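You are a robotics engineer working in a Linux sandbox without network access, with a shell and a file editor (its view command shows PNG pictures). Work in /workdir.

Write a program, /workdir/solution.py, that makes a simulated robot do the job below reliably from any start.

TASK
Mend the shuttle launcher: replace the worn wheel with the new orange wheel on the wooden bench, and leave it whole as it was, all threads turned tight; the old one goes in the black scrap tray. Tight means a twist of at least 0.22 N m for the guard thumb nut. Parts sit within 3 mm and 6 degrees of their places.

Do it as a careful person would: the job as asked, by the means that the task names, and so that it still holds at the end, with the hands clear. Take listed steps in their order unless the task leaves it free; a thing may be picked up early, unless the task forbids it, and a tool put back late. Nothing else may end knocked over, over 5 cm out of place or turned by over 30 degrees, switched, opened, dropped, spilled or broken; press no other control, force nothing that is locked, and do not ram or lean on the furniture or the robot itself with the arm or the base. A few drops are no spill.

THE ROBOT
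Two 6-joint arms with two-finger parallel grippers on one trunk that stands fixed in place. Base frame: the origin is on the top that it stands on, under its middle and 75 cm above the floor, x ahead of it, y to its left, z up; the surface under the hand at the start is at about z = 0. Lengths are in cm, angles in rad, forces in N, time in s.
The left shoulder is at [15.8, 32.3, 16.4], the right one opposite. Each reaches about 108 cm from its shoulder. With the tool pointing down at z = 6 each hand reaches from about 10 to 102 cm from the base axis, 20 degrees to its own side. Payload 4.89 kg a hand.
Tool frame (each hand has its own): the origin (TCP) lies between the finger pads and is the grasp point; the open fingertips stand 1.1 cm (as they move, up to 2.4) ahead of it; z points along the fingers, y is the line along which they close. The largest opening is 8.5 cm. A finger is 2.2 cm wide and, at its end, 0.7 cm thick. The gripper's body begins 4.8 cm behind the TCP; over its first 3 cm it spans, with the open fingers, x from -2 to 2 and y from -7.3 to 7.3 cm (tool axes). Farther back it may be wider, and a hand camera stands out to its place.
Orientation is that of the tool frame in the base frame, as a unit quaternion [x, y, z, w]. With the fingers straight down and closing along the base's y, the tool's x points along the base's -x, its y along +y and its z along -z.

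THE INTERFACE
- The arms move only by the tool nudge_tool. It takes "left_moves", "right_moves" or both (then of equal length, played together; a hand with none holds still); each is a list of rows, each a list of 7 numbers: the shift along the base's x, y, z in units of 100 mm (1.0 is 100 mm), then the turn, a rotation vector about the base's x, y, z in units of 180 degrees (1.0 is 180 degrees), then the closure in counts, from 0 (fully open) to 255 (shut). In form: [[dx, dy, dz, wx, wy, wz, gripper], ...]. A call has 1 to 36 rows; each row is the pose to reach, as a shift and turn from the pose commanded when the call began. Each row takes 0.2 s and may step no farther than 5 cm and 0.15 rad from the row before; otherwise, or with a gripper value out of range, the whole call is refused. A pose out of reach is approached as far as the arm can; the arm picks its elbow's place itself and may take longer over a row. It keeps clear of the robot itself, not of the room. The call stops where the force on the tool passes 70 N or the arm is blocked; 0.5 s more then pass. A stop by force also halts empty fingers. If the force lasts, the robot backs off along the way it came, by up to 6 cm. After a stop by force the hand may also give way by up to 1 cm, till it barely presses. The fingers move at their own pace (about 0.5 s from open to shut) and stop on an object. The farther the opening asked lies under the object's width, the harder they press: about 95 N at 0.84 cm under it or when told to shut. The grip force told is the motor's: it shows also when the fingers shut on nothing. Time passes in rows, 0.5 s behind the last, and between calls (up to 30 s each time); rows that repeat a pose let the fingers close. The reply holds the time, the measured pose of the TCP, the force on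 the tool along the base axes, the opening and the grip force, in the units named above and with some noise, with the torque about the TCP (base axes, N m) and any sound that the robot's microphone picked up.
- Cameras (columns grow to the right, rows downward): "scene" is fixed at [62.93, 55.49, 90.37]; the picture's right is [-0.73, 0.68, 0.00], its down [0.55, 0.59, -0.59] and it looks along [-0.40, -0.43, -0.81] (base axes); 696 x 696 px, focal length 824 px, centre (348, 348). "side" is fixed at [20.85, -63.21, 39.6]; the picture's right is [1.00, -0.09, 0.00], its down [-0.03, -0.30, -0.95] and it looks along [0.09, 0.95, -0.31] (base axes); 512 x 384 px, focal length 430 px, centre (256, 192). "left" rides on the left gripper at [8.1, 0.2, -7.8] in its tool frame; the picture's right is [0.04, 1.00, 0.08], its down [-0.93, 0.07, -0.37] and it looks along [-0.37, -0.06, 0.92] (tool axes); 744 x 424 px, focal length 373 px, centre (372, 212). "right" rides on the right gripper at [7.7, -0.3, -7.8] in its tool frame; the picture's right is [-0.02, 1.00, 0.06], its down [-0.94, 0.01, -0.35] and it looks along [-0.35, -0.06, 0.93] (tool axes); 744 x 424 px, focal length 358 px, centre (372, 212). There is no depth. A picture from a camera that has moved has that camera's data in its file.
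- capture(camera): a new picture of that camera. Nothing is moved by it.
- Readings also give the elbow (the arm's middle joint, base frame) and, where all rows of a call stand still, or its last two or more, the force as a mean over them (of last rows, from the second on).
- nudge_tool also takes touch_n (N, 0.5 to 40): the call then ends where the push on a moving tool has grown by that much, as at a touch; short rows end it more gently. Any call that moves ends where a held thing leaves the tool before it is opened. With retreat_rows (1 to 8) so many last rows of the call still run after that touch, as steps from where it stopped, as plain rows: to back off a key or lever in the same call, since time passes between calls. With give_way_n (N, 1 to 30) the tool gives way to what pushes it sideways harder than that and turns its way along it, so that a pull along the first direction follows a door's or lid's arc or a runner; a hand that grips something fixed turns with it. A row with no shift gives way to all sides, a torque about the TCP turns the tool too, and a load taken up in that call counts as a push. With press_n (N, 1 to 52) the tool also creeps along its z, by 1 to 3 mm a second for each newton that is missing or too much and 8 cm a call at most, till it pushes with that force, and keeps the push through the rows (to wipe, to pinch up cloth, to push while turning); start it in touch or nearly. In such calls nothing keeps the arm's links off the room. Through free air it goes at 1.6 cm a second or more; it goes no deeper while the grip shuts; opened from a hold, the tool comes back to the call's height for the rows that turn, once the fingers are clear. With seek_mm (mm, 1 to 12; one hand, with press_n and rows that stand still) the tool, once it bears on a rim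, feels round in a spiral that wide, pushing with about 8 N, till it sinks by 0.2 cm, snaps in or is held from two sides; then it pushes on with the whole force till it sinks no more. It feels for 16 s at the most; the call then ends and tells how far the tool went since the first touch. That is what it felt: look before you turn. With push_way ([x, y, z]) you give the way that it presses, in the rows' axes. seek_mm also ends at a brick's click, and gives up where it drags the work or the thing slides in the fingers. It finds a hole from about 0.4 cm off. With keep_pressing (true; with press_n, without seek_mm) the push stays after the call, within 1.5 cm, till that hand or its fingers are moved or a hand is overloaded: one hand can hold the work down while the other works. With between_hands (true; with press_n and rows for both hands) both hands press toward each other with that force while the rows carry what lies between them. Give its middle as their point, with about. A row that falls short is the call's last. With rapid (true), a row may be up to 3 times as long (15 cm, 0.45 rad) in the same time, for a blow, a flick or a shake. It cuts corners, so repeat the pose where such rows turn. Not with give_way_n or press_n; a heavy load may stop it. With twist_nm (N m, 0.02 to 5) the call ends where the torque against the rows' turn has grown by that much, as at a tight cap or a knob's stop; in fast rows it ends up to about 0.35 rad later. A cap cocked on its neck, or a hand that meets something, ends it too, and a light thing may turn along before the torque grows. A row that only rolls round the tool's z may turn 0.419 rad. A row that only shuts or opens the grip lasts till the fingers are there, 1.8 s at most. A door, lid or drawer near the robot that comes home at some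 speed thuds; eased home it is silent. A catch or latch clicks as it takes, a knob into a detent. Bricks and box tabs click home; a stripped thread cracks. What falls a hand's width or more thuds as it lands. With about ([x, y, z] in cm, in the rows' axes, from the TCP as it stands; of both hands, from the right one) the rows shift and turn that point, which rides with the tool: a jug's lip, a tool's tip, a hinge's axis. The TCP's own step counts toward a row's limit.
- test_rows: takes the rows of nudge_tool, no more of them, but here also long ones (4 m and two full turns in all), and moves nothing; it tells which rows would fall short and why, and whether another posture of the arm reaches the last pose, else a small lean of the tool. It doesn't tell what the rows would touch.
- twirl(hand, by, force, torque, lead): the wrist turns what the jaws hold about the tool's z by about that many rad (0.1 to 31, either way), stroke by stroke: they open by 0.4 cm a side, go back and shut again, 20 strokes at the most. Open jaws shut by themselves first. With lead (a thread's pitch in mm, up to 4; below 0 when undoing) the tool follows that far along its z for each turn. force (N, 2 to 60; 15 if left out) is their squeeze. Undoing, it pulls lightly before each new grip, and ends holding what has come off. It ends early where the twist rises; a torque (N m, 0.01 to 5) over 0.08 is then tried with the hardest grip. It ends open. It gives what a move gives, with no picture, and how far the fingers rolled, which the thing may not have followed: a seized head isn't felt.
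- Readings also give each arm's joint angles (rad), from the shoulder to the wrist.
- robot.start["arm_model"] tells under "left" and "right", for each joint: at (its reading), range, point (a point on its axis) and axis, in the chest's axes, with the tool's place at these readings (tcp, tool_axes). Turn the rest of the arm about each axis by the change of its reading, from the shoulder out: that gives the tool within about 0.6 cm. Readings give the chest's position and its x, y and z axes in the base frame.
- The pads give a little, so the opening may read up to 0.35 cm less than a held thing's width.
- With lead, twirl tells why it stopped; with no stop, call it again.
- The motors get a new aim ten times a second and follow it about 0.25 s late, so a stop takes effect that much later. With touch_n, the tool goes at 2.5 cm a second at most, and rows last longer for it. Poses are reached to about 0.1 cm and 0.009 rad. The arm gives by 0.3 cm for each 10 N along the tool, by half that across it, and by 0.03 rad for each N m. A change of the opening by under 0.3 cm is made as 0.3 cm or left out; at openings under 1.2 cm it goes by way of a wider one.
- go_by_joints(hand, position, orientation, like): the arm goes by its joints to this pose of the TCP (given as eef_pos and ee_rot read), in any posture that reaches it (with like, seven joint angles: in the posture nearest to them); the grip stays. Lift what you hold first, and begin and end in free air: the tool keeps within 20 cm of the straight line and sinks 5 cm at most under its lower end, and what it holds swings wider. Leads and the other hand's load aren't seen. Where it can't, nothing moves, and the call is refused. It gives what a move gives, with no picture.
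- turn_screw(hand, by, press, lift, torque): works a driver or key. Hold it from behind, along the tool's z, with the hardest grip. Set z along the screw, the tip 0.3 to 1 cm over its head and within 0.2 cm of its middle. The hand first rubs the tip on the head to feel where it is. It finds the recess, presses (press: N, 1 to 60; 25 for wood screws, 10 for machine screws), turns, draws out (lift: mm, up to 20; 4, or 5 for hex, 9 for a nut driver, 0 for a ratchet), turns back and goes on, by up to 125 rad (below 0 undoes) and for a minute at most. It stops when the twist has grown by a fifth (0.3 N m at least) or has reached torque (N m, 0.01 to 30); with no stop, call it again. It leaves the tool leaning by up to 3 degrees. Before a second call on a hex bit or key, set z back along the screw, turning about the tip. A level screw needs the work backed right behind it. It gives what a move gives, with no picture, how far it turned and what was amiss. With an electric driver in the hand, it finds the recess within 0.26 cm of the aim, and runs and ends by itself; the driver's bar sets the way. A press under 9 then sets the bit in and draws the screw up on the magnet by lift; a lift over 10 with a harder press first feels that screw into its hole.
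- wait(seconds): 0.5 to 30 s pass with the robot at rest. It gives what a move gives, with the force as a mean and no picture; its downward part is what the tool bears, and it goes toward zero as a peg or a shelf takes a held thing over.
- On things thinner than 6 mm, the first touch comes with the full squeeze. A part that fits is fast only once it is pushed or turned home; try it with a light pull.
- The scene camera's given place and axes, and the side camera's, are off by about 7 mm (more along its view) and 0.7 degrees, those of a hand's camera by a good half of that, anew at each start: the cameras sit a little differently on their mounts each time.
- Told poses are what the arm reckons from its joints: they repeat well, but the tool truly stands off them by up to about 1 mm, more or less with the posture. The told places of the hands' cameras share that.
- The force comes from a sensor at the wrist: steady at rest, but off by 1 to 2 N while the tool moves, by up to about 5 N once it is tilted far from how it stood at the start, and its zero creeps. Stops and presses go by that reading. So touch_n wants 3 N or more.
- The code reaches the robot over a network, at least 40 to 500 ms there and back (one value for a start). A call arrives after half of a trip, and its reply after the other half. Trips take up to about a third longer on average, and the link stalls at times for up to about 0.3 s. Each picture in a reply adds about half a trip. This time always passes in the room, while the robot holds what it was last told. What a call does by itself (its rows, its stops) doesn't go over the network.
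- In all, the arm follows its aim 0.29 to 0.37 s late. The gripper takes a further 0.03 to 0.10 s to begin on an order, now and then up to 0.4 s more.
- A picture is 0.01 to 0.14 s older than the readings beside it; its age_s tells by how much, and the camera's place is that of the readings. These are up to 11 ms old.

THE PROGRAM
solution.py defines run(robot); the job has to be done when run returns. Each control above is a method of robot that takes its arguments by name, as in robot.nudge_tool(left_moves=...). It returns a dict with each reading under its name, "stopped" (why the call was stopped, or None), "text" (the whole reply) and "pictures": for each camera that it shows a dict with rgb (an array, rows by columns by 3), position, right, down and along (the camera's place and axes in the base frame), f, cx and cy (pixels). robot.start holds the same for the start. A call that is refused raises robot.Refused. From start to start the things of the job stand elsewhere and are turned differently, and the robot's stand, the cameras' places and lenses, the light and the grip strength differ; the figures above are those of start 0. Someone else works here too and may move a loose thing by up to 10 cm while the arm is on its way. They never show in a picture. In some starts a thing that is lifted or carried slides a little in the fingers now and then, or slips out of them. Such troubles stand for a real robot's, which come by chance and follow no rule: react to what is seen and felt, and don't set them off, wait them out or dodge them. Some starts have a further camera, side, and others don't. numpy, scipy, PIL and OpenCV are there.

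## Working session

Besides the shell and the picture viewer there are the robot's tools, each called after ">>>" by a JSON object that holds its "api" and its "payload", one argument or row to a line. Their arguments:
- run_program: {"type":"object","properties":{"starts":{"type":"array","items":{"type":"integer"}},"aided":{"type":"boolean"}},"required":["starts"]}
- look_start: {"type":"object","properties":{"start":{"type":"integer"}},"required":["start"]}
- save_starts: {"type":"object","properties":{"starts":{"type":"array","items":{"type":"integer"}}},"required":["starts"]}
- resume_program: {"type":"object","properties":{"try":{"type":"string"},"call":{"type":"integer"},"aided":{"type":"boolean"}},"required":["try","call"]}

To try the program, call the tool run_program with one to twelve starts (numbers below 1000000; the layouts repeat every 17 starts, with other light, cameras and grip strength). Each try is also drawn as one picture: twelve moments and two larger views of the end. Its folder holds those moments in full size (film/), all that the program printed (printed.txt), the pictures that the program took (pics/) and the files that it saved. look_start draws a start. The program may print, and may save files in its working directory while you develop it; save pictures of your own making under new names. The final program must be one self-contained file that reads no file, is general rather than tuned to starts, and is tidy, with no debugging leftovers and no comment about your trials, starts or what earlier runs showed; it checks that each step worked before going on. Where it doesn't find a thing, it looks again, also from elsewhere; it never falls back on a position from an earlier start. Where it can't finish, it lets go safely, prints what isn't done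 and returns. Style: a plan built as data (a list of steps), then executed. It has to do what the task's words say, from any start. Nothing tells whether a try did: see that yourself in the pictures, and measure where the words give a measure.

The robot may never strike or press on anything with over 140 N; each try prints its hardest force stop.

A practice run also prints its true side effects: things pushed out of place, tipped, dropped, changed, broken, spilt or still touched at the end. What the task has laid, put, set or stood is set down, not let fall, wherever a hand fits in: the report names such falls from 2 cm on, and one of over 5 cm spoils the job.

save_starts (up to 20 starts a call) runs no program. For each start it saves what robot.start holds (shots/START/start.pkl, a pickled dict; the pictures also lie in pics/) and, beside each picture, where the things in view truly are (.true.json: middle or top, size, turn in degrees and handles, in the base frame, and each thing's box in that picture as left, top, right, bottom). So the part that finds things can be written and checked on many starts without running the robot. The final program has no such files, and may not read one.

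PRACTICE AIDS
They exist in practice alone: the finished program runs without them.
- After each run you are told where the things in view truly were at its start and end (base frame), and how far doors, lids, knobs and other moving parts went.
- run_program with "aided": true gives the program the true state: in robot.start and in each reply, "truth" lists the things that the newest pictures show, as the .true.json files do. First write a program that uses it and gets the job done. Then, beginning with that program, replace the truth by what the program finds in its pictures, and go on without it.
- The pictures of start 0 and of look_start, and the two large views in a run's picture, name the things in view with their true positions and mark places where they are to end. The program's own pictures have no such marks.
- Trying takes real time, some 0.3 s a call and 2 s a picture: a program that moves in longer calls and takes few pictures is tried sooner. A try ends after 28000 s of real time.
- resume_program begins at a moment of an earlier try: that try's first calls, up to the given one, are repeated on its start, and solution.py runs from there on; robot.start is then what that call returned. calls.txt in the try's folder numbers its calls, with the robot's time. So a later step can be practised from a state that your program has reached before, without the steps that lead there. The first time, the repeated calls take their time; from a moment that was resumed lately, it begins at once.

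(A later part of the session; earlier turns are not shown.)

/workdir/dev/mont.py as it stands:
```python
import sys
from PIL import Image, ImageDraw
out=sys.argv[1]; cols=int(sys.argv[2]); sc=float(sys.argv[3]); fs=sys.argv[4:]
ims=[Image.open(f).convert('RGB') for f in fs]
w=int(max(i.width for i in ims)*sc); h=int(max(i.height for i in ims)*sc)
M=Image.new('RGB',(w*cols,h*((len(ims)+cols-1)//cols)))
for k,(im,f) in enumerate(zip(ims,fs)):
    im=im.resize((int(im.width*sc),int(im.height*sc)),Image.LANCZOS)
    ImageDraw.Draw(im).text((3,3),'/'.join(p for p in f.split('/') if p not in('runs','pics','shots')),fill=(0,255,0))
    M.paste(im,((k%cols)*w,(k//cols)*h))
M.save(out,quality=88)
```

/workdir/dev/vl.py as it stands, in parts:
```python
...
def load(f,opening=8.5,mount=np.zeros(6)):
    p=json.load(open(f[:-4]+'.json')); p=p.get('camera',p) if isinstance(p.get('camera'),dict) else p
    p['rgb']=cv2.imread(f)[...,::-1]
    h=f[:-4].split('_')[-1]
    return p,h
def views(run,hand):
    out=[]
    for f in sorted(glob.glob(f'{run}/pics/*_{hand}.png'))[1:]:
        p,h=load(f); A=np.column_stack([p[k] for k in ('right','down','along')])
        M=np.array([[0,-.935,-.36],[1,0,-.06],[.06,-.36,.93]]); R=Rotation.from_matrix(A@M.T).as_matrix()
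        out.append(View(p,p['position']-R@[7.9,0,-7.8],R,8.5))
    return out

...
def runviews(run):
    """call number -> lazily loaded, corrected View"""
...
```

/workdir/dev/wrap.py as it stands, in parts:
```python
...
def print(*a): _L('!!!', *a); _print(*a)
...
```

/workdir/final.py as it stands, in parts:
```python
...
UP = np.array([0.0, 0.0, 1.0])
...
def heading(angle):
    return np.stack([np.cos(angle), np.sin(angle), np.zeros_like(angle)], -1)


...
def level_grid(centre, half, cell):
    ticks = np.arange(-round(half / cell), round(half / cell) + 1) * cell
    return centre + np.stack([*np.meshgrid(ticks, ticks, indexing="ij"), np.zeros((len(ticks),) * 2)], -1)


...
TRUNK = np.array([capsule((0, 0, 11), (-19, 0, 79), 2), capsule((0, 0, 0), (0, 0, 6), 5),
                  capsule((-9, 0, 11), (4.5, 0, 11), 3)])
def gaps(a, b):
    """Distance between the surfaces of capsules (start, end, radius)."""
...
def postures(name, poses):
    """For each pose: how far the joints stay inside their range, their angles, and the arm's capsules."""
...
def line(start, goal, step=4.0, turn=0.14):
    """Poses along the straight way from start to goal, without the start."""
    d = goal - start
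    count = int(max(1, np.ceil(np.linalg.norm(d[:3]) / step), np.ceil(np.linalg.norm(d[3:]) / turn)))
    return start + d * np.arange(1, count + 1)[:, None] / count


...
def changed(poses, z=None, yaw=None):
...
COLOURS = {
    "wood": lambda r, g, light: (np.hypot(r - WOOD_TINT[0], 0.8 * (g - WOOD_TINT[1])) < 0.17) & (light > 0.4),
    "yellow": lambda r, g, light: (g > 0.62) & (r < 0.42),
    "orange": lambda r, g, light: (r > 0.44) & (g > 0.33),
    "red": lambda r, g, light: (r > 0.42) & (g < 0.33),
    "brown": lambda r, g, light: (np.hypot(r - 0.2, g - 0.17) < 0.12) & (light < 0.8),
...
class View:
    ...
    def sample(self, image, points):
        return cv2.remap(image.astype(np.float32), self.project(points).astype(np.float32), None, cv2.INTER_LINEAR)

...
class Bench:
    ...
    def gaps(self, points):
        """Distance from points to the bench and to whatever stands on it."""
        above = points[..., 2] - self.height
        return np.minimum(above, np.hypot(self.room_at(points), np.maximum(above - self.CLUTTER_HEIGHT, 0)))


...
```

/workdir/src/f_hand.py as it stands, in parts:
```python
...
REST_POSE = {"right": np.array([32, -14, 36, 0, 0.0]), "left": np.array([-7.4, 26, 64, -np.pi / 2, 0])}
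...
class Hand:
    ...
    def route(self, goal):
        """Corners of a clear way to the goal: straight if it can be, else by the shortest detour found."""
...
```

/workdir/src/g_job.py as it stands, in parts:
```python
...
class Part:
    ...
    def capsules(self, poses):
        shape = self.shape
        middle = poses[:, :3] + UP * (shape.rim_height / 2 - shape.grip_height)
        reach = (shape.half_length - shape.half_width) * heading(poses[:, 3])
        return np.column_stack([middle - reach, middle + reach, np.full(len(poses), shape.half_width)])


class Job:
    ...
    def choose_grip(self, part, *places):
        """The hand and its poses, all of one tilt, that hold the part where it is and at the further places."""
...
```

```bash
cd /workdir && cat dev/build.sh dev/wrap.py dev/sum.py dev/vl.py dev/ed.py dev/pic.py; ls runs | tail -30
```

```text
#!/bin/bash
cd /workdir; cat src/*.py > final.py; cat final.py dev/wrap.py > solution.py
if [ -n "$1" ]; then echo "RESUME=('$1',$2,${3:-99})" >> solution.py; else echo "RESUME=None" >> solution.py; fi
python3 -m py_compile solution.py


# ================= development only: log every call =================
import os as _os, sys as _sys, time as _time, pickle as _pickle, traceback as _tb
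np.set_printoptions(precision=2, suppress=True, linewidth=200)
_log = open('log.txt', 'w'); _T0 = _time.time(); _S = {'n': 0, 'job': None, 'truth': []}
def _L(*a): _log.write(' '.join(str(x) for x in a) + '\n'); _log.flush()
def _f(v, d=2): return ','.join(f'{x:.{d}f}' for x in np.ravel(v))
_NAMES = {'right nut': 'guard thumb nut', 'left nut': 'guard thumb nut', 'guard': 'wheel guard', 'cap': 'spindle cap', 'flange': 'wheel flange', 'worn wheel': 'worn wheel', 'new wheel': 'orange wheel', 'tray': 'scrap tray'}
def _true(part, near):
    c = [t for t in _S['truth'] if t['name'] == _NAMES[part.name]]
    if not c: return ''
    t = min(c, key=lambda t: np.linalg.norm(np.array(t['centre']) - near))
    return f"[{part.name} off {_f(np.array(t['centre']) - UP * part.shape.height / 2 - near)} yaw {t['yaw']} tilt {t['tilt']}]"
class _Robot:
    def __init__(s, r): s.r, s.start, s.Refused = r, r.start, r.Refused
    def __getattr__(s, name):
        def call(**kw):
            who = '<'.join(f.name for f in _tb.extract_stack()[::-1][1:6] if f.name not in ('play', 'nudge', '_cp2', 'carry_out', 'run', '_step'))
            try: r = getattr(s.r, name)(**kw)
            except s.Refused as e: _L('REFUSED', who, e); raise
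            _S['n'] += 1
            if r.get('truth') is not None: _S['truth'] = r['truth']
            if name == 'capture': _L(_S['n'], 'capture', kw['camera'], who); return r
            h = kw.get('hand') or ('right' if 'right_moves' in kw else 'left'); job = _S['job']; hand = getattr(job, h)
            old, job.readings = job.readings, r; p = hand.measured; F = hand.force; job.readings = old
            ex = ' | '.join(l for l in r['text'].split('\n') if not l.startswith(('clock', 'left_', 'right_', 'chest', 'left joints', 'right joints')))
            ex = ex.replace("the force on the tool changed by as much as was asked; the commanded pose now lies on the row's line, as far along as the tool got", "TOUCH").replace('; the commanded pose is now the measured one', '').replace(f' ({h} hand)', '')
            o = ' '.join(f'{k}={v}' for k, v in kw.items() if k.endswith(('_n', '_mm', '_nm')))
            _L(_S['n'], f"t={r['clock']:.0f} {h[0].upper()} {who} n={len(kw.get(h + '_moves', []))} {o} p={_f(p[:3])} a={_f(np.degrees(p[3:]), 1)} F={_f(F, 1)} Tz={r[h + '_wrist_torque'][2]} w={r[h + '_gripper_width']}/{r[h + '_finger_force']:.0f}",
               _true(hand.load, p[:3] - UP * hand.load.shape.grip_height) if hand.load else '', ex)
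            return r
        return call
_init = Job.__init__
def _init2(s, r): _S['job'] = s; _init(s, r)
Job.__init__ = _init2
_fo = fit_outline
def fit_outline(*a, **k):
    f = _fo(*a, **k); _L(f'   fit {a[1].colour} {_f(f.foot)} yaw {np.degrees(f.yaw):.2f} share {f.share:.2f} over {f.oversize:.2f}'); return f
_cp = Job.check_place
def _cp2(s, hand, part, near, *a, **k):
    ok = _cp(s, hand, part, near, *a, **k); _L('   SEEN' if ok else '   NOT SEEN', part.name, _f(part.foot), 'shift', _f((part.foot - near)[:2]), _true(part, part.foot)); return ok
Job.check_place = _cp2
_cal = calibrate
def calibrate(*a):
    m, c = _cal(*a); _L('   mount', _f(m, 5), 'cast', _f(c, 3)); return m, c
_co = carry_out
def _state(job):
    r, job.robot = job.robot, None
    def plain(o):
        if isinstance(o, (Job, Hand, Part, Shape, Launcher, Bench, View)):
            if id(o) not in memo:
                memo[id(o)] = None; memo[id(o)] = (type(o).__name__, {k: plain(v) for k, v in vars(o).items()})
            return ('@', id(o))
        if isinstance(o, (list, tuple)): return type(o)(plain(v) for v in o)
        if isinstance(o, dict): return {k: plain(v) for k, v in o.items() if k != 'pictures'}
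        if isinstance(o, np.ndarray) and o.dtype == np.float32: return o.astype(np.float16)
        return o
    memo = {}; root = plain(job); job.robot = r
    return root, memo
def _revive(root, memo):
    objs = {k: object.__new__(globals()[c]) for k, (c, _) in memo.items()}
    def back(o):
        if isinstance(o, tuple) and len(o) == 2 and isinstance(o[0], str) and o[0] == '@': return objs[o[1]]
        if isinstance(o, (list, tuple)): return type(o)(back(v) for v in o)
        if isinstance(o, dict): return {k: back(v) for k, v in o.items()}
        if isinstance(o, np.ndarray) and o.dtype == np.float16: return o.astype(np.float32)
        return o
    for k, (_, d) in memo.items(): vars(objs[k]).update(back(d))
    return back(root)
def carry_out(job, step):
    _L(f'=== {describe(step)} after call {_S["n"]} real {_time.time() - _T0:.0f} cpu {_time.process_time():.0f}')
    if job.bench and not _os.environ.get('FAKE'):
        v, job.views = job.views, []
        if not _os.path.exists('views.pkl'):
            j2 = object.__new__(Job); j2.robot = None; j2.views = v; _pickle.dump(_state(j2), open('views.pkl', 'wb'))
        _pickle.dump((PLAN.index(step) if step in PLAN else -1, _state(job)), open(f'state{_S["n"]}.pkl', 'wb')); job.views = v
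    return _co(job, step)
_print = print
def print(*a): _L('!!!', *a); _print(*a)
_run = run
def run(robot):
    if RESUME:
        k, st = _pickle.load(open(f'/workdir/runs/{RESUME[0]}/state{RESUME[1]}.pkl', 'rb')); job = _S['job'] = _revive(*st); _S['n'] = RESUME[1]
        job.views = _revive(*_pickle.load(open(f'/workdir/runs/{RESUME[0]}/views.pkl', 'rb'))).views
        job.robot, job.readings = _Robot(robot), robot.start
        for step in PLAN[k:k + RESUME[2]]:
            if not carry_out(job, step): break
    else: _run(_Robot(robot))
    _L(f'=== end real {_time.time() - _T0:.0f} cpu {_time.process_time():.0f}')
import sys,glob,re
for d in sorted(glob.glob(f'/workdir/runs/{sys.argv[1]}*'),key=lambda d:int(d.split('start')[1])):
    L=open(d+'/log.txt').read().split('\n'); print('#',d.split('/')[-1],'layout',int(d.split('start')[1])%17,L[-2][:40],'seeks',sum('seek_mm' in l for l in L),'notseen',sum('NOT SEEN' in l for l in L))
    for k,l in enumerate(L):
        if 'left the tool' in l or 'thud' in l or 'crack' in l or 'REFUSED' in l or 'blocked' in l or 'out of reach' in l or re.search(r'  SEEN .* shift (-?[1-9]|\S+,-?[1-9])',l) and 'tray' not in l: print('   ',re.sub(r' F=.*? w=',' w=',l)[:220])
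import sys,glob,json,os,time; sys.path[:0]=['/workdir','/workdir/dev']; os.chdir('/workdir')
exec(''.join(open(f).read() for f in sorted(glob.glob('src/*.py'))))
np.set_printoptions(precision=2,suppress=True,linewidth=200)
def load(f,opening=8.5,mount=np.zeros(6)):
    p=json.load(open(f[:-4]+'.json')); p=p.get('camera',p) if isinstance(p.get('camera'),dict) else p
    p['rgb']=cv2.imread(f)[...,::-1]
    h=f[:-4].split('_')[-1]
    return p,h
def views(run,hand):
    out=[]
    for f in sorted(glob.glob(f'{run}/pics/*_{hand}.png'))[1:]:
        p,h=load(f); A=np.column_stack([p[k] for k in ('right','down','along')])
        M=np.array([[0,-.935,-.36],[1,0,-.06],[.06,-.36,.93]]); R=Rotation.from_matrix(A@M.T).as_matrix()
        out.append(View(p,p['position']-R@[7.9,0,-7.8],R,8.5))
    return out

import re
def runviews(run):
    """call number -> lazily loaded, corrected View"""
    log=open(run+'/log.txt').read(); fs=[f for f in sorted(glob.glob(run+'/pics/*.png'),key=lambda f:int(f.split('/')[-1].split('_')[0])) if '/000_' not in f]
    calls=[int(c) for c in re.findall(r'^(\d+) capture',log,re.M)]; fs=dict(zip(calls,fs[len(fs)-len(calls):]))
    cal={h:[np.array(x.split(','),float) for x in m] for h,m in zip(('right','left'),re.findall(r'mount (\S+) cast (\S+)',log))}
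    def get(c,raw=False):
        p,h=load(fs[c]); A=np.column_stack([p[k] for k in ('right','down','along')])
        M=np.array([[0,-.935,-.36],[1,0,-.06],[.06,-.36,.93]]); R=Rotation.from_matrix(A@M.T).as_matrix()
        v=View(p,p['position']-R@[7.9,0,-7.8],R,8.5)
        if not raw:
            if h not in cal: cal[h]=calibrate([get(k,True) for k in calls if h in fs[k]][:9 if h=='right' else 5],[get(k) for k in calls[:9]] if h=='left' else [])
            v.correct(*cal[h])
        return v
    return get
def sub(f,a,b):
    s=open(f).read(); assert s.count(a)==1,(f,a,s.count(a)); open(f,'w').write(s.replace(a,b))
def between(f,a,b,new):
    s=open(f).read(); assert s.count(a)==1,(f,a,s.count(a)); i=s.index(a); j=s.index(b,i+len(a)); open(f,'w').write(s[:i]+new+s[j:])
A,B,D,E,F,G=['/workdir/src/'+n+'.py' for n in ('a_head','b_arm','d_view','e_find','f_hand','g_job')]
import sys,glob,re
# pic.py run call... -> file names
run=sys.argv[1]; fs=[f for f in sorted(glob.glob(run+'/pics/*.png'),key=lambda f:int(f.split('/')[-1].split('_')[0])) if '/000_' not in f]
calls=[int(l.split()[0]) for l in open(run+'/log.txt') if re.match(r'\d+ capture',l)]
fs=fs[len(fs)-len(calls):]
print(' '.join(fs[calls.index(int(c))] for c in sys.argv[2:]))
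018_start0
018_start2
019_start1
019_start11
019_start12
019_start13
019_start14
019_start15
019_start3
019_start4
019_start5
019_start7
019_start8
019_start9
020_start13
021_start1
021_start14
021_start3
021_start4
022_start0
023_start19
023_start22
023_start23
023_start25
023_start26
023_start27
023_start28
023_start30
023_start31
023_start33
```

```bash
cd /workdir && python3 dev/sum.py 023; for s in 23 26 27 31; do echo "---- $s"; cat runs/023_start$s/printed.txt | head -30; ls runs/023_start$s; done
```

```text
# 023_start19 layout 2 === end real 831 cpu 26 seeks 0 notseen 0
# 023_start22 layout 5 === end real 963 cpu 23 seeks 1 notseen 0
# 023_start23 layout 6 === end real 594 cpu 31 seeks 0 notseen 22
# 023_start25 layout 8 === end real 798 cpu 22 seeks 0 notseen 1
# 023_start26 layout 9 === end real 885 cpu 89 seeks 0 notseen 109
    213 t=439 R pick_up<take_off n=12  p=23.27,40.41,13.35 a=-85.2,30.2 w=0.0/50 [guard off 0.13,0.09,-2.80 yaw -85.0 tilt 0] stopped in row 11: the held thing left the tool
    283 t=532 L travel<look_at<locate n=7  p=18.14,52.61,28.22 a=-31.5,29.1 w=8.53/0  the left upper arm leant on something, up to 50 N | hardest press of base, trunk or arm so far: 43 N | stops so far: 1 | stopped in row 7:
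    !!! take off guard: the left hand fell short (stopped in row 7 (left hand): the arm was blocked (upper arm on something outside); the commanded pose is now the measured one)
       SEEN guard 24.03,36.98,-0.42 shift -2.54,1.67 [guard off -0.53,3.52,9.92 yaw -85.0 tilt 0]
    407 t=698 L travel<look_at<locate n=17  p=26.33,58.89,26.79 a=-70.8,27.5 w=8.53/0  the left upper arm leant on something, up to 39 N | hardest press of base, trunk or arm so far: 43 N | stops so far: 2 | stopped in row 1
    !!! take off cap: the left hand fell short (stopped in row 16 (left hand): the arm was blocked (upper arm on something outside); the commanded pose is now the measured one)
    463 t=774 L travel<look_at<locate n=18  p=27.17,60.10,27.39 a=-77.1,29.5 w=8.53/0  the left upper arm leant on something, up to 65 N | hardest press of base, trunk or arm so far: 59 N | stops so far: 3 | stopped in row 1
    !!! take off cap: the left hand fell short (stopped in row 17 (left hand): the arm was blocked (upper arm on something outside); the commanded pose is now the measured one)
    523 t=852 L travel<look_at<locate n=18  p=27.06,59.97,26.98 a=-60.8,26.2 w=8.53/0  the left upper arm leant on something, up to 44 N | hardest press of base, trunk or arm so far: 59 N | stops so far: 4 | stopped in row 1
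    !!! take off cap: the left hand fell short (stopped in row 17 (left hand): the arm was blocked (upper arm on something outside); the commanded pose is now the measured one)
    583 t=931 L travel<look_at<locate n=18  p=25.65,59.82,25.60 a=-68.6,30.5 w=8.53/0  the left upper arm leant on something, up to 36 N | hardest press of base, trunk or arm so far: 59 N | stops so far: 5 | stopped in row 1
    !!! take off cap: the left hand fell short (stopped in row 17 (left hand): the arm was blocked (upper arm on something outside); the commanded pose is now the measured one)
    643 t=1010 L travel<look_at<locate n=18  p=27.45,62.19,29.33 a=-67.1,31.0 w=8.53/0  the left upper arm leant on something, up to 40 N | hardest press of base, trunk or arm so far: 59 N | stops so far: 6 | stopped in row 
    !!! take off cap: the left hand fell short (stopped in row 18 (left hand): the arm was blocked (upper arm on something outside); the commanded pose is now the measured one)
# 023_start27 layout 10 === end real 682 cpu 29 seeks 1 notseen 2
    336 t=818 R rise<pick_up<start_thread n=8  p=11.02,24.06,15.33 a=30.2,-10.1 w=0.0/35 [left nut off 2.78,9.14,-15.02 yaw -75.0 tilt 119] heard: thud | stopped in row 8: the held thing left the tool
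    344 t=832 R go_straight<reach_round<pick_up n=7  p=14.57,34.22,7.20 a=109.7,-20.3 w=4.49/0  right hand out of reach, approached as far as the arm can: row 4 (row 4: the arm would meet the robot's body; short by 1.3 cm an
    !!! screw on left nut: the right hand fell short (out of reach)
    351 t=845 R go_straight<reach_round<pick_up n=7  p=14.59,34.17,7.01 a=120.3,-19.9 w=4.49/0  right hand out of reach, approached as far as the arm can: row 4 (row 4: the arm would meet the robot's body; short by 1.2 cm an
    !!! screw on left nut: the right hand fell short (out of reach)
# 023_start28 layout 11 === end real 1133 cpu 25 seeks 0 notseen 0
# 023_start30 layout 13 === end real 941 cpu 28 seeks 0 notseen 2
# 023_start31 layout 14 === end real 1191 cpu 132 seeks 0 notseen 52
    339 t=887 R travel<slip_over_pin<fit n=20  p=23.49,38.56,15.52 a=-75.7,41.2 w=0.0/49 [guard off 2.81,-7.86,-11.04 yaw -15.0 tilt 73] the left upper arm leant on something, up to 32 N | stopped in row 18: the held thing l
# 023_start33 layout 16 === end real 633 cpu 22 seeks 1 notseen 0
---- 23
scrap worn wheel: cannot find the worn wheel
scrap worn wheel: cannot find the worn wheel
scrap worn wheel: cannot find the worn wheel
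scrap worn wheel: cannot find the worn wheel
scrap worn wheel: cannot find the worn wheel
Not done: scrap worn wheel, fit new wheel, fit flange, fit cap, press home cap, fit guard, screw on right nut, screw on left nut, stand clear
calls.txt
film
film.png
log.txt
pics
printed.txt
solution.py
state114.pkl
state128.pkl
state142.pkl
state154.pkl
state20.pkl
state378.pkl
state67.pkl
views.pkl
---- 26
take off guard: the guard slipped out of the fingers
take off guard: the left hand fell short (stopped in row 7 (left hand): the arm was blocked (upper arm on something outside); the commanded pose is now the measured one)
take off cap: the left hand fell short (stopped in row 16 (left hand): the arm was blocked (upper arm on something outside); the commanded pose is now the measured one)
take off cap: the left hand fell short (stopped in row 17 (left hand): the arm was blocked (upper arm on something outside); the commanded pose is now the measured one)
take off cap: the left hand fell short (stopped in row 17 (left hand): the arm was blocked (upper arm on something outside); the commanded pose is now the measured one)
take off cap: the left hand fell short (stopped in row 17 (left hand): the arm was blocked (upper arm on something outside); the commanded pose is now the measured one)
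take off cap: the left hand fell short (stopped in row 18 (left hand): the arm was blocked (upper arm on something outside); the commanded pose is now the measured one)
Not done: take off cap, take off flange, scrap worn wheel, fit new wheel, fit flange, fit cap, press home cap, fit guard, screw on right nut, screw on left nut, stand clear
calls.txt
film
film.png
log.txt
pics
printed.txt
solution.py
state20.pkl
state205.pkl
state348.pkl
state59.pkl
state644.pkl
views.pkl
---- 27
fit cap: the fingers did not close on the cap
screw on left nut: the left nut slipped out of the fingers
screw on left nut: the right hand fell short (out of reach)
screw on left nut: the right hand fell short (out of reach)
screw on left nut: no hand can turn the left nut
screw on left nut: no hand can turn the left nut
Not done: screw on left nut, stand clear
calls.txt
film
film.png
log.txt
pics
printed.txt
solution.py
state146.pkl
state160.pkl
state174.pkl
state186.pkl
state20.pkl
state213.pkl
state226.pkl
state239.pkl
state265.pkl
state271.pkl
state283.pkl
state329.pkl
state356.pkl
state63.pkl
views.pkl
---- 31
fit guard: the guard slipped out of the fingers
fit guard: cannot find the guard
fit guard: cannot find the guard
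fit guard: cannot find the guard
fit guard: cannot find the guard
Not done: fit guard, screw on right nut, screw on left nut, stand clear
calls.txt
film
film.png
log.txt
pics
printed.txt
solution.py
state20.pkl
state229.pkl
state244.pkl
state258.pkl
state270.pkl
state287.pkl
state300.pkl
state313.pkl
state325.pkl
state331.pkl
state570.pkl
state63.pkl
views.pkl
```

```bash
cd /workdir && grep -n -A14 "^=== fit guard" runs/023_start31/log.txt | cut -c1-420 | head -30; echo; grep -n -A20 "^=== scrap" runs/023_start23/log.txt | cut -c1-260 | head -40; echo;  grep -n -A12 "^=== take off guard" runs/023_start26/log.txt | cut -c1-320 | head -30
```

```text
366:=== fit guard after call 331 real 701 cpu 21
367-332 t=865 R travel<look_at<check_place n=8  p=25.15,9.69,22.41 a=-74.7,29.9 F=0.4,-0.1,-0.2 Tz=0.02 w=8.48/0  
368-333 capture right capture<look_at<check_place<locate
369-   fit yellow 24.43,11.91,-0.43 yaw 55.14 share 1.00 over -0.02
370-   SEEN guard 24.43,11.91,-0.43 shift -0.07,-0.09 [guard off 0.07,0.09,-0.06 yaw 55.0 tilt 0]
371-334 t=871 R travel<reach_round<pick_up n=18  p=24.50,11.91,15.03 a=55.2,40.1 F=2.7,-1.2,2.0 Tz=-0.29 w=3.04/0  
372-335 t=874 R go_straight<reach_round<pick_up n=6  p=24.46,11.90,2.60 a=55.2,40.1 F=2.8,-1.4,2.0 Tz=-0.28 w=3.04/0  
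373-336 t=877 R feel_down<reach_round<pick_up n=11 touch_n=4 p=24.41,11.90,0.54 a=55.2,40.1 F=3.2,-1.3,1.9 Tz=-0.33 w=3.04/0  
374-337 t=879 R grip<pick_up<fit n=1  p=24.41,11.91,0.55 a=55.2,40.1 F=3.4,-1.1,2.0 Tz=-0.34 w=1.47/59  
375-338 t=882 R rise<pick_up<fit n=8  p=24.41,11.91,15.03 a=55.2,40.1 F=2.2,-1.4,0.8 Tz=-0.27 w=1.47/60 [guard off 0.09,0.09,-0.06 yaw 55.0 tilt 0] 
376-339 t=887 R travel<slip_over_pin<fit n=20  p=23.49,38.56,15.52 a=-75.7,41.2 F=0.0,-0.7,0.9 Tz=-0.03 w=0.0/49 [guard off 2.81,-7.86,-11.04 yaw -15.0 tilt 73] the left upper arm leant on something, up to 32 N | stopped in row 18: the held thing left the tool
377-!!! fit guard: the guard slipped out of the fingers
378-340 t=889 R travel<look_at<check_place n=3  p=24.15,36.20,22.50 a=-75.0,30.3 F=0.3,0.2,0.1 Tz=0.02 w=8.48/0  
379-341 capture right capture<look_at<check_place<locate
380-   NOT SEEN guard 23.49,38.56,-0.43 shift 0.00,0.00 [guard off 2.81,-7.86,3.94 yaw -15.0 tilt 73]

173:=== scrap worn wheel after call 154 real 318 cpu 14
174-155 t=374 R travel<look_at<check_place n=7  p=22.22,32.03,16.96 a=225.1,15.1 F=0.1,-0.6,0.0 Tz=0.02 w=8.49/0  
175-156 capture right capture<look_at<check_place<locate
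176-   fit black 25.89,35.63,-0.34 yaw 10.66 share 0.71 over -0.26
177-   SEEN tray 25.89,35.63,-0.34 shift -0.13,-0.19 [tray off 0.11,-0.03,-0.01 yaw -79.0 tilt 0]
178-157 t=378 R travel<reach_round<pick_up n=9  p=23.06,3.25,16.98 a=210.1,0.2 F=-0.2,0.7,-0.3 Tz=-0.01 w=5.41/0  
179-158 t=380 R go_straight<reach_round<pick_up n=5  p=23.10,3.27,7.24 a=210.1,0.0 F=-0.4,0.4,0.2 Tz=-0.01 w=5.41/0  
180-159 t=382 R feel_down<reach_round<pick_up n=10 touch_n=4 p=23.11,3.27,5.29 a=210.1,0.1 F=0.3,0.1,0.7 Tz=0.01 w=5.41/0  
181-160 t=384 R grip<pick_up<scrap n=1  p=23.11,3.25,5.30 a=210.1,-0.0 F=0.2,0.1,0.6 Tz=0.0 w=3.73/68  
182-161 t=390 R pick_up<scrap n=24  p=23.13,3.31,12.29 a=210.1,-0.1 F=-0.1,0.7,-1.8 Tz=-0.01 w=3.73/68 [worn wheel off -0.03,-0.01,-0.07 yaw -92.0 tilt 0] 
183-162 t=391 R rise<pick_up<scrap n=3  p=23.11,3.30,16.99 a=210.1,-0.1 F=-0.1,0.6,-1.5 Tz=-0.01 w=3.73/67 [worn wheel off -0.01,0.00,-0.07 yaw -92.0 tilt 0] 
184-163 t=394 R travel<set_down<scrap n=10  p=25.82,35.61,16.93 a=210.1,-0.1 F=-0.2,-0.3,-1.1 Tz=0.0 w=3.73/67 [worn wheel off -0.02,-0.01,-0.11 yaw -92.0 tilt 0] 
185-164 t=396 R set_down<scrap n=4  p=25.91,35.66,7.88 a=210.1,-0.1 F=0.3,0.2,-0.6 Tz=0.01 w=3.73/67 [worn wheel off -0.01,-0.06,-0.06 yaw -92.0 tilt 0] 
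186-165 t=399 R set_down<scrap n=10 touch_n=6 p=25.92,35.64,3.37 a=210.1,-0.1 F=0.0,0.5,-0.7 Tz=0.01 w=3.73/67 [worn wheel off -0.02,-0.04,-0.05 yaw -92.0 tilt 0] 
187-166 t=401 R feel_down<set_down<scrap n=11 touch_n=4 p=25.91,35.65,2.33 a=210.1,0.0 F=0.3,0.4,0.6 Tz=0.02 w=3.73/67 [worn wheel off -0.01,-0.05,-0.01 yaw -92.0 tilt 0] stopped in row 8: TOUCH
188-167 t=402 R release<set_down<scrap n=1  p=25.91,35.64,2.32 a=210.1,-0.1 F=0.4,-0.3,0.4 Tz=0.0 w=5.13/0  
189-168 t=404 R rise<set_down<scrap n=8  p=25.91,35.63,16.98 a=210.1,0.0 F=0.1,0.2,-0.2 Tz=-0.01 w=5.13/0  
190-169 t=406 R travel<look_at<check_place n=3  p=21.26,32.93,17.04 a=209.7,15.0 F=0.3,0.2,-0.3 Tz=-0.01 w=8.51/0  
191-170 capture right capture<look_at<check_place<locate
192-   NOT SEEN worn wheel 25.89,35.63,0.06 shift 0.00,0.00 [worn wheel off 0.01,-0.03,-0.03 yaw -92.0 tilt 0]
193-171 t=408 R travel<look_at<locate n=5  p=21.27,32.94,29.55 a=209.7,14.9 F=0.2,0.1,-0.6 Tz=-0.01 w=8.51/0  

218:=== take off guard after call 205 real 356 cpu 12
219-206 t=424 L travel<bring_in<locate n=22  p=-7.37,26.05,64.02 a=-90.1,0.2 F=0.2,0.3,-0.4 Tz=-0.01 w=4.4/0  
220-207 t=428 R travel<look_at<check_place n=14  p=26.00,35.63,35.11 a=-60.0,14.9 F=0.7,-0.1,-1.1 Tz=0.01 w=8.48/0  
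221-208 capture right capture<look_at<check_place<locate
222-   fit yellow 23.31,40.40,9.45 yaw 95.22 share 1.00 over -0.02
223-   SEEN guard 23.31,40.40,9.45 shift -0.03,0.16 [guard off 0.09,-0.00,0.05 yaw -85.0 tilt 0]
224-209 t=431 R travel<reach_round<pick_up n=6  p=23.26,40.42,16.24 a=-84.7,30.2 F=0.6,0.3,-0.3 Tz=0.02 w=3.24/0  
225-210 t=432 R go_straight<reach_round<pick_up n=3  p=23.29,40.39,12.77 a=-84.7,30.2 F=0.2,0.5,-0.6 Tz=0.01 w=3.24/0  
226-211 t=435 R feel_down<reach_round<pick_up n=12 touch_n=4 p=23.26,40.39,10.46 a=-84.7,30.2 F=0.5,0.3,-0.5 Tz=0.03 w=3.24/0  
227-212 t=436 R grip<pick_up<take_off n=1  p=23.27,40.38,10.47 a=-85.2,30.2 F=0.6,0.9,-0.5 Tz=0.03 w=1.59/67  
228-213 t=439 R pick_up<take_off n=12  p=23.27,40.41,13.35 a=-85.2,30.2 F=0.1,-0.4,-1.1 Tz=-0.03 w=0.0/50 [guard off 0.13,0.09,-2.80 yaw -85.0 tilt 0] stopped in row 11: the held thing left the tool
229-!!! take off guard: the guard slipped out of the fingers
230-214 t=440 R release<recover n=1  p=23.26,40.42,13.36 a=-85.7,30.3 F=0.5,0.1,-1.2 Tz=-0.02 w=1.4/0  
```

```bash
cd /workdir && grep -h "left the tool" runs/*/log.txt | cut -c1-260; echo; for d in runs/0{18,19,20,21,22,23}*; do echo $d $(grep -c "left the tool" $d/log.txt) $(grep -o "w=[0-9.]*/[0-9]*" $d/log.txt | cut -d/ -f2 | sort -n | tail -1); done
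```

```text
184 t=436 R set_down<take_off n=5  p=12.45,16.47,7.44 a=50.1,-0.0 F=-0.1,0.2,0.5 Tz=0.01 w=0.0/49 [cap off -9.35,-11.67,-7.26 yaw 7.0 tilt 178] heard: thud | stopped in row 5: the held thing left the tool
248 t=595 R rise<pick_up<fit n=8  p=20.57,22.87,9.56 a=-60.0,19.9 F=2.1,0.8,-0.3 Tz=0.14 w=0.0/37 [new wheel off -0.87,-0.87,-7.96 yaw -39.0 tilt 0] stopped in row 5: the held thing left the tool
284 t=669 R rise<pick_up<fit n=9  p=8.03,25.46,7.71 a=-40.0,20.2 F=2.4,0.5,-0.1 Tz=0.13 w=0.0/37 [cap off -2.13,1.14,-8.06 yaw -33.0 tilt 0] stopped in row 5: the held thing left the tool
213 t=439 R pick_up<take_off n=12  p=23.27,40.41,13.35 a=-85.2,30.2 F=0.1,-0.4,-1.1 Tz=-0.03 w=0.0/50 [guard off 0.13,0.09,-2.80 yaw -85.0 tilt 0] stopped in row 11: the held thing left the tool
336 t=818 R rise<pick_up<start_thread n=8  p=11.02,24.06,15.33 a=30.2,-10.1 F=0.0,0.5,0.1 Tz=0.0 w=0.0/35 [left nut off 2.78,9.14,-15.02 yaw -75.0 tilt 119] heard: thud | stopped in row 8: the held thing left the tool
339 t=887 R travel<slip_over_pin<fit n=20  p=23.49,38.56,15.52 a=-75.7,41.2 F=0.0,-0.7,0.9 Tz=-0.03 w=0.0/49 [guard off 2.81,-7.86,-11.04 yaw -15.0 tilt 73] the left upper arm leant on something, up to 32 N | stopped in row 18: the held thing left the tool

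runs/018_start0 0 95
runs/018_start2 1 62
runs/019_start1 2 46
runs/019_start11 0 36
runs/019_start12 0 77
runs/019_start13 0 74
runs/019_start14 0 34
runs/019_start15 0 42
runs/019_start3 0 80
runs/019_start4 0 32
runs/019_start5 0 89
runs/019_start7 0 43
runs/019_start8 0 85
runs/019_start9 0 67
runs/020_start13 0
runs/021_start1 0
runs/021_start14 0
runs/021_start3 0
runs/021_start4 0
runs/022_start0
runs/023_start19 0 70
runs/023_start22 0 42
runs/023_start23 0 68
runs/023_start25 0 84
runs/023_start26 1 68
runs/023_start27 1 43
runs/023_start28 0 45
runs/023_start30 0 81
runs/023_start31 1 60
runs/023_start33 0 50grep: runs/022_start0/log.txt: No such file or directory
grep: runs/022_start0/log.txt: No such file or directory
```

```bash
cd /workdir && cat > dev/st.py <<'EOF'
# load a pickled job offline:  job = revive(run, call)
import pickle
exec(open('/workdir/dev/vl.py').read())
def _revive(root, memo):
    objs = {k: object.__new__(globals()[c]) for k, (c, _) in memo.items()}
    def back(o):
        if isinstance(o, tuple) and len(o) == 2 and isinstance(o[0], str) and o[0] == '@': return objs[o[1]]
        if isinstance(o, (list, tuple)): return type(o)(back(v) for v in o)
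        if isinstance(o, dict): return {k: back(v) for k, v in o.items()}
        if isinstance(o, np.ndarray) and o.dtype == np.float16: return o.astype(np.float32)
        return o
    for k, (_, d) in memo.items(): vars(objs[k]).update(back(d))
    return back(root)
def revive(run, call):
    k, st = pickle.load(open(f'/workdir/runs/{run}/state{call}.pkl', 'rb')); job = _revive(*st)
    job.views = _revive(*pickle.load(open(f'/workdir/runs/{run}/views.pkl', 'rb'))).views
    return job
EOF
cat > dev/t20.py <<'EOF'
exec(open('/workdir/dev/st.py').read())
job=revive('023_start31',331); g=job.parts['guard']; h=job.right
g.foot=np.array([24.43,11.91,-.43]); g.yaw=np.radians(55.14); h.pose=np.array([25.15,9.69,22.41,*np.radians([-74.7,29.9])])
hand,grip,place=job.choose_grip(g,(g.seat,job.launcher.yaw)); print(hand.name,grip,place, job.left.pose)
h.pose=changed(grip,z=job.travel_height); h.load=g
c=[h.pose]+h.route(changed(place,z=job.travel_height)); print(np.array(c))
P=np.vstack([line(a,b) for a,b in zip(c,c[1:])])
body=np.vstack([postures('left', REST_POSE['left'][None])[2][0], TRUNK])
G=gaps(g.capsules(P)[:,None],body)
for p,x in zip(P,G): print(p[:3],np.degrees(p[3:]),x[:3],x[-3:])
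EOF
python3 dev/t20.py; grep -n "^33[89]\|^340" runs/023_start31/calls.txt | cut -c1-300
```

```text
right [24.43 11.91  0.54  0.96  0.7 ] [22.27 41.14  9.66 -1.47  0.7 ] [-7.41 26.08 63.98 -1.57 -0.  ]
[[24.43 11.91 14.98  0.96  0.7 ]
 [23.68 38.37 15.62 -1.31  0.72]
 [22.27 41.14 14.98 -1.47  0.7 ]]
[24.39 13.47 15.02] [47.48 40.08] [24.61 27.47 35.83] [13.32 11.93  8.17]
[24.34 15.02 15.06] [39.82 40.16] [24.24 26.73 34.13] [13.26 11.89  8.47]
[24.3  16.58 15.1 ] [32.17 40.23] [23.04 25.12 31.48] [13.88 12.47  9.55]
[24.25 18.14 15.13] [24.51 40.31] [21.06 22.7  28.65] [15.15 13.65 11.29]
[24.21 19.69 15.17] [16.85 40.39] [18.41 19.72 25.91] [16.97 15.35 13.53]
[24.17 21.25 15.21] [ 9.19 40.47] [15.35 16.76 23.32] [19.2  17.47 16.11]
[24.12 22.8  15.25] [ 1.53 40.55] [12.33 13.89 20.96] [21.75 19.9  18.91]
[24.08 24.36 15.28] [-6.12 40.63] [ 9.41 11.2  18.91] [24.5  22.56 21.85]
[24.03 25.92 15.32] [-13.78  40.7 ] [ 6.67  8.81 17.28] [27.38 25.35 24.85]
[23.99 27.47 15.36] [-21.44  40.78] [ 4.27  6.86 16.15] [30.33 28.22 27.69]
[23.95 29.03 15.4 ] [-29.1   40.86] [ 2.42  5.54 15.59] [32.98 30.82 29.81]
[23.9  30.59 15.43] [-36.76  40.94] [ 1.41  5.   15.62] [34.78 32.58 31.1 ]
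[23.86 32.14 15.47] [-44.41  41.02] [ 1.45  5.3  16.21] [35.62 33.41 31.49]
[23.81 33.7  15.51] [-52.07  41.1 ] [ 2.46  6.33 17.28] [35.47 33.27 31.07]
[23.77 35.26 15.55] [-59.73  41.17] [ 4.12  7.88 18.72] [34.88 32.69 30.58]
[23.73 36.81 15.58] [-67.39  41.25] [ 6.15  9.76 20.42] [34.38 32.21 30.22]
[23.68 38.37 15.62] [-75.05  41.33] [ 7.92 11.64 22.27] [34.03 31.87 30.03]
[22.98 39.75 15.3 ] [-79.7   40.67] [ 8.08 11.89 22.7 ] [33.74 31.55 29.93]
[22.27 41.14 14.98] [-84.36  40.  ] [ 7.88 11.77 22.68] [33.61 31.38 30.01]
338:338 882.0 s nudge_tool
339:339 886.8 s nudge_tool
340:340 888.8 s nudge_tool
```

```bash
cd /workdir && python3 dev/mont.py v/a.jpg 2 0.9 $(python3 dev/pic.py runs/023_start31 341) $(python3 dev/pic.py runs/023_start23 170) $(python3 dev/pic.py runs/023_start27 340 342) 2>&1 | tail -3; sed -n '/^336 /,/^345 /p' runs/023_start27/log.txt | cut -c1-330
```

```text
336 t=818 R rise<pick_up<start_thread n=8  p=11.02,24.06,15.33 a=30.2,-10.1 F=0.0,0.5,0.1 Tz=0.0 w=0.0/35 [left nut off 2.78,9.14,-15.02 yaw -75.0 tilt 119] heard: thud | stopped in row 8: the held thing left the tool
!!! screw on left nut: the left nut slipped out of the fingers
337 t=820 R travel<look_at<check_place n=5  p=15.69,26.71,15.34 a=29.7,14.8 F=0.2,-0.1,1.5 Tz=0.01 w=8.48/0  
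338 capture right capture<look_at<check_place<locate
   NOT SEEN left nut 11.02,24.06,-0.81 shift 0.00,0.00 [left nut off 3.58,10.14,-0.01 yaw -93.0 tilt 180]
339 t=823 R travel<look_at<locate n=5  p=15.67,26.73,29.06 a=30.1,15.0 F=0.1,-1.0,0.9 Tz=-0.04 w=8.48/0  
340 capture right capture<look_at<locate<screw_on
341 t=826 R travel<look_at<check_place n=6  p=19.99,34.76,15.33 a=14.9,15.1 F=-0.1,-0.6,2.2 Tz=-0.02 w=8.48/0  
342 capture right capture<look_at<check_place<locate
   fit black 14.60,34.17,-0.81 yaw -0.00 share 0.96 over -0.03
   SEEN left nut 14.60,34.17,-0.81 shift -0.17,0.80 [left nut off -0.00,0.03,-0.01 yaw -93.0 tilt 180]
343 t=830 R travel<reach_round<pick_up n=15  p=14.64,34.20,15.35 a=109.8,-20.3 F=-0.4,-0.3,1.8 Tz=-0.06 w=4.49/0  
344 t=832 R go_straight<reach_round<pick_up n=7  p=14.57,34.22,7.20 a=109.7,-20.3 F=-0.1,-1.4,1.5 Tz=-0.03 w=4.49/0  right hand out of reach, approached as far as the arm can: row 4 (row 4: the arm would meet the robot's body; short by 1.3 cm and 0.0 rad)
345 t=833 R back_off<go_straight<reach_round n=2  p=14.67,34.24,12.96 a=109.7,-20.1 F=-1.1,-1.5,1.1 Tz=-0.12 w=4.49/0  
```

View /workdir/v/a.jpg

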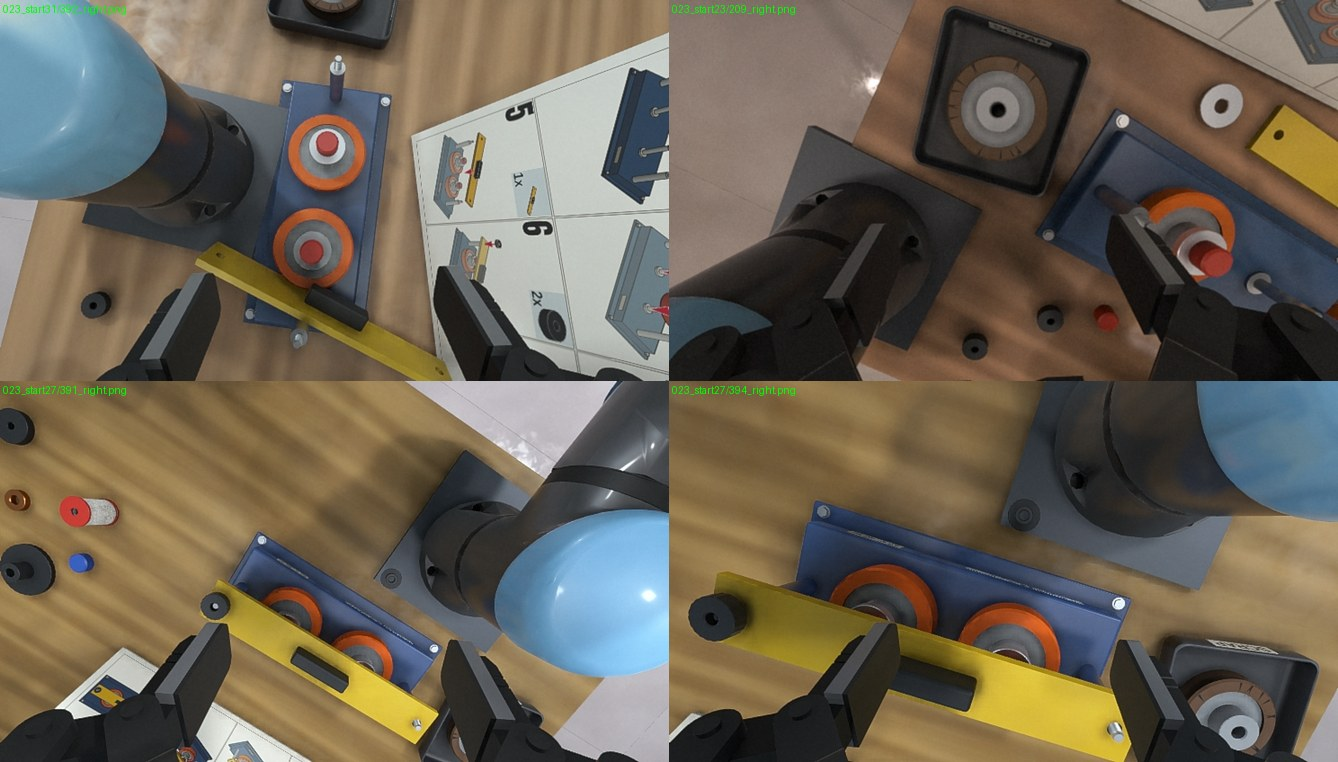

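```bash
cd /workdir && cat > dev/t21.py <<'EOF'
exec(open('/workdir/dev/st.py').read())
def ring(v,c,r):
    p=(c+r*heading(np.linspace(0,6.28,40)))[None]; t=v.sample(v.tints,p)[0]-v.cast
    rr,gg=np.moveaxis(v.tints-v.cast,-1,0); w=COLOURS['wood'](rr,gg,1); L=np.median(v.light[w] if w.mean()>.03 else v.light)
    return '%5.2f %5.2f %4.2f'%(*np.median(t,0),np.median(v.sample(v.light,p))/L)
print('run          tyre | hub | trayfloor | flange | nut')
for d in sorted(glob.glob('runs/01[89]*')+glob.glob('runs/023*')):
    try:
        get=runviews(d); out={}
        for l in open(d+'/log.txt'):
            m=re.match(r'(\d+) capture',l)
            if m: c=int(m[1])
            m=re.match(r' +(?:NOT )?SEEN (worn wheel|flange|right nut) (\S+) .* off (\S+)',l)
            if m:
                p=np.array(m[2].split(','),float)+np.array(m[3].split(','),float)
                if p[2]<2 and m[1] not in out: out[m[1]]=(get(c),p)
        v,p=out['worn wheel']; s=[ring(v,p+2*UP,3.9),ring(v,p+2*UP,2.6),ring(v,p,5.6)]
        if 'flange' in out: v,p=out['flange']; s.append(ring(v,p+.8*UP,1.4))
        if 'right nut' in out: v,p=out['right nut']; s.append(ring(v,p+1.5*UP,1.0))
        print(d[5:].ljust(12),' | '.join(s))
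    except Exception as e: print(d,repr(e))
EOF
python3 dev/t21.py
python3 - <<'EOF'
exec(open('/workdir/dev/st.py').read())
T=[]
def crop(v,p,r=2.2):
    g=level_grid(np.array(p),r,r/100); im=v.sample(v.rgb,g)[...,::-1]; return np.clip(255*(im/255)**.6,0,255).astype(np.uint8)
g=runviews('runs/023_start27'); T.append(crop(g(342),(14.6,34.2,.65)))
for run in ('023_start27','023_start19','023_start22','023_start25','023_start28','023_start30','023_start33'):
    d='runs/'+run; get=runviews(d)
    for l in open(d+'/log.txt'):
        m=re.match(r'(\d+) capture',l)
        if m: c=int(m[1])
        m=re.match(r' +SEEN right nut (\S+)',l)
        if m and float(m[1].split(',')[2])<2: T.append(crop(get(c),np.array(m[1].split(','),float)+1.5*UP)); break
cv2.imwrite('v/a.jpg',np.vstack([np.hstack(T[:4]),np.hstack(T[4:8])]))
EOF
```

```text
run          tyre | hub | trayfloor | flange | nut
018_start0    0.22  0.24 0.66 | -0.01  0.07 0.86 | -0.00  0.08 0.40 | -0.01  0.08 1.26 | -0.01  0.08 0.56
runs/018_start2 KeyError('worn wheel')
019_start1    0.24  0.13 0.56 | -0.00 -0.05 0.72 |  0.01 -0.05 0.44 |  0.01 -0.02 1.12
runs/019_start11 KeyError('worn wheel')
019_start12   0.23  0.12 0.80 | -0.00 -0.01 1.11 |  0.01  0.00 0.56 | -0.01  0.04 2.28 | -0.02 -0.00 0.34
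runs/019_start13 KeyError('worn wheel')
runs/019_start14 KeyError('worn wheel')
019_start15   0.23  0.25 0.69 |  0.01  0.03 0.87 |  0.02  0.03 0.48 |  0.01  0.06 1.12 |  0.02  0.06 0.39
019_start3    0.24  0.19 0.57 | -0.00  0.02 0.72 |  0.01  0.02 0.40 |  0.02 -0.03 1.01 |  0.04 -0.03 0.52
019_start4    0.24  0.18 0.64 |  0.02  0.00 0.86 |  0.04  0.00 0.43 |  0.02  0.02 1.52 | -0.03 -0.03 0.49
runs/019_start5 KeyError('worn wheel')
019_start7    0.20  0.29 0.65 |  0.00  0.06 0.87 |  0.01  0.06 0.43 | -0.05  0.04 1.62 | -0.06  0.04 0.45
runs/019_start8 KeyError('worn wheel')
runs/019_start9 KeyError('worn wheel')
023_start19   0.24  0.15 0.64 |  0.03 -0.02 0.83 |  0.04 -0.03 0.47 | -0.01 -0.08 1.64 | -0.01 -0.06 0.56
023_start22   0.23  0.26 0.71 |  0.04  0.08 0.93 |  0.04  0.08 0.50 | -0.00  0.05 1.05 |  0.00  0.04 0.44
023_start23   0.19  0.30 0.78 | -0.01  0.10 1.06 |  0.01  0.10 0.51
023_start25   0.22  0.20 0.69 |  0.00 -0.03 0.94 |  0.02 -0.03 0.57 |  0.03 -0.02 1.82 |  0.01 -0.06 0.44
runs/023_start26 KeyError('worn wheel')
023_start27   0.24  0.11 0.68 |  0.00 -0.09 0.98 |  0.02 -0.09 0.53 |  0.01 -0.09 1.14 |  0.01 -0.08 0.61
023_start28   0.20  0.23 0.60 | -0.01  0.10 0.81 |  0.01  0.09 0.43 |  0.07 -0.09 1.52 | -0.01 -0.05 0.40
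023_start30   0.26  0.21 0.72 |  0.01  0.07 1.01 |  0.02  0.07 0.50 |  0.01  0.04 1.07 |  0.00  0.04 0.43
023_start31   0.22  0.20 0.59 |  0.02  0.01 0.80 |  0.04  0.00 0.42 |  0.02  0.07 1.61
023_start33   0.21  0.18 0.64 |  0.00  0.03 0.84 |  0.01  0.03 0.47 | -0.03  0.02 0.84 | -0.01  0.04 0.31
```

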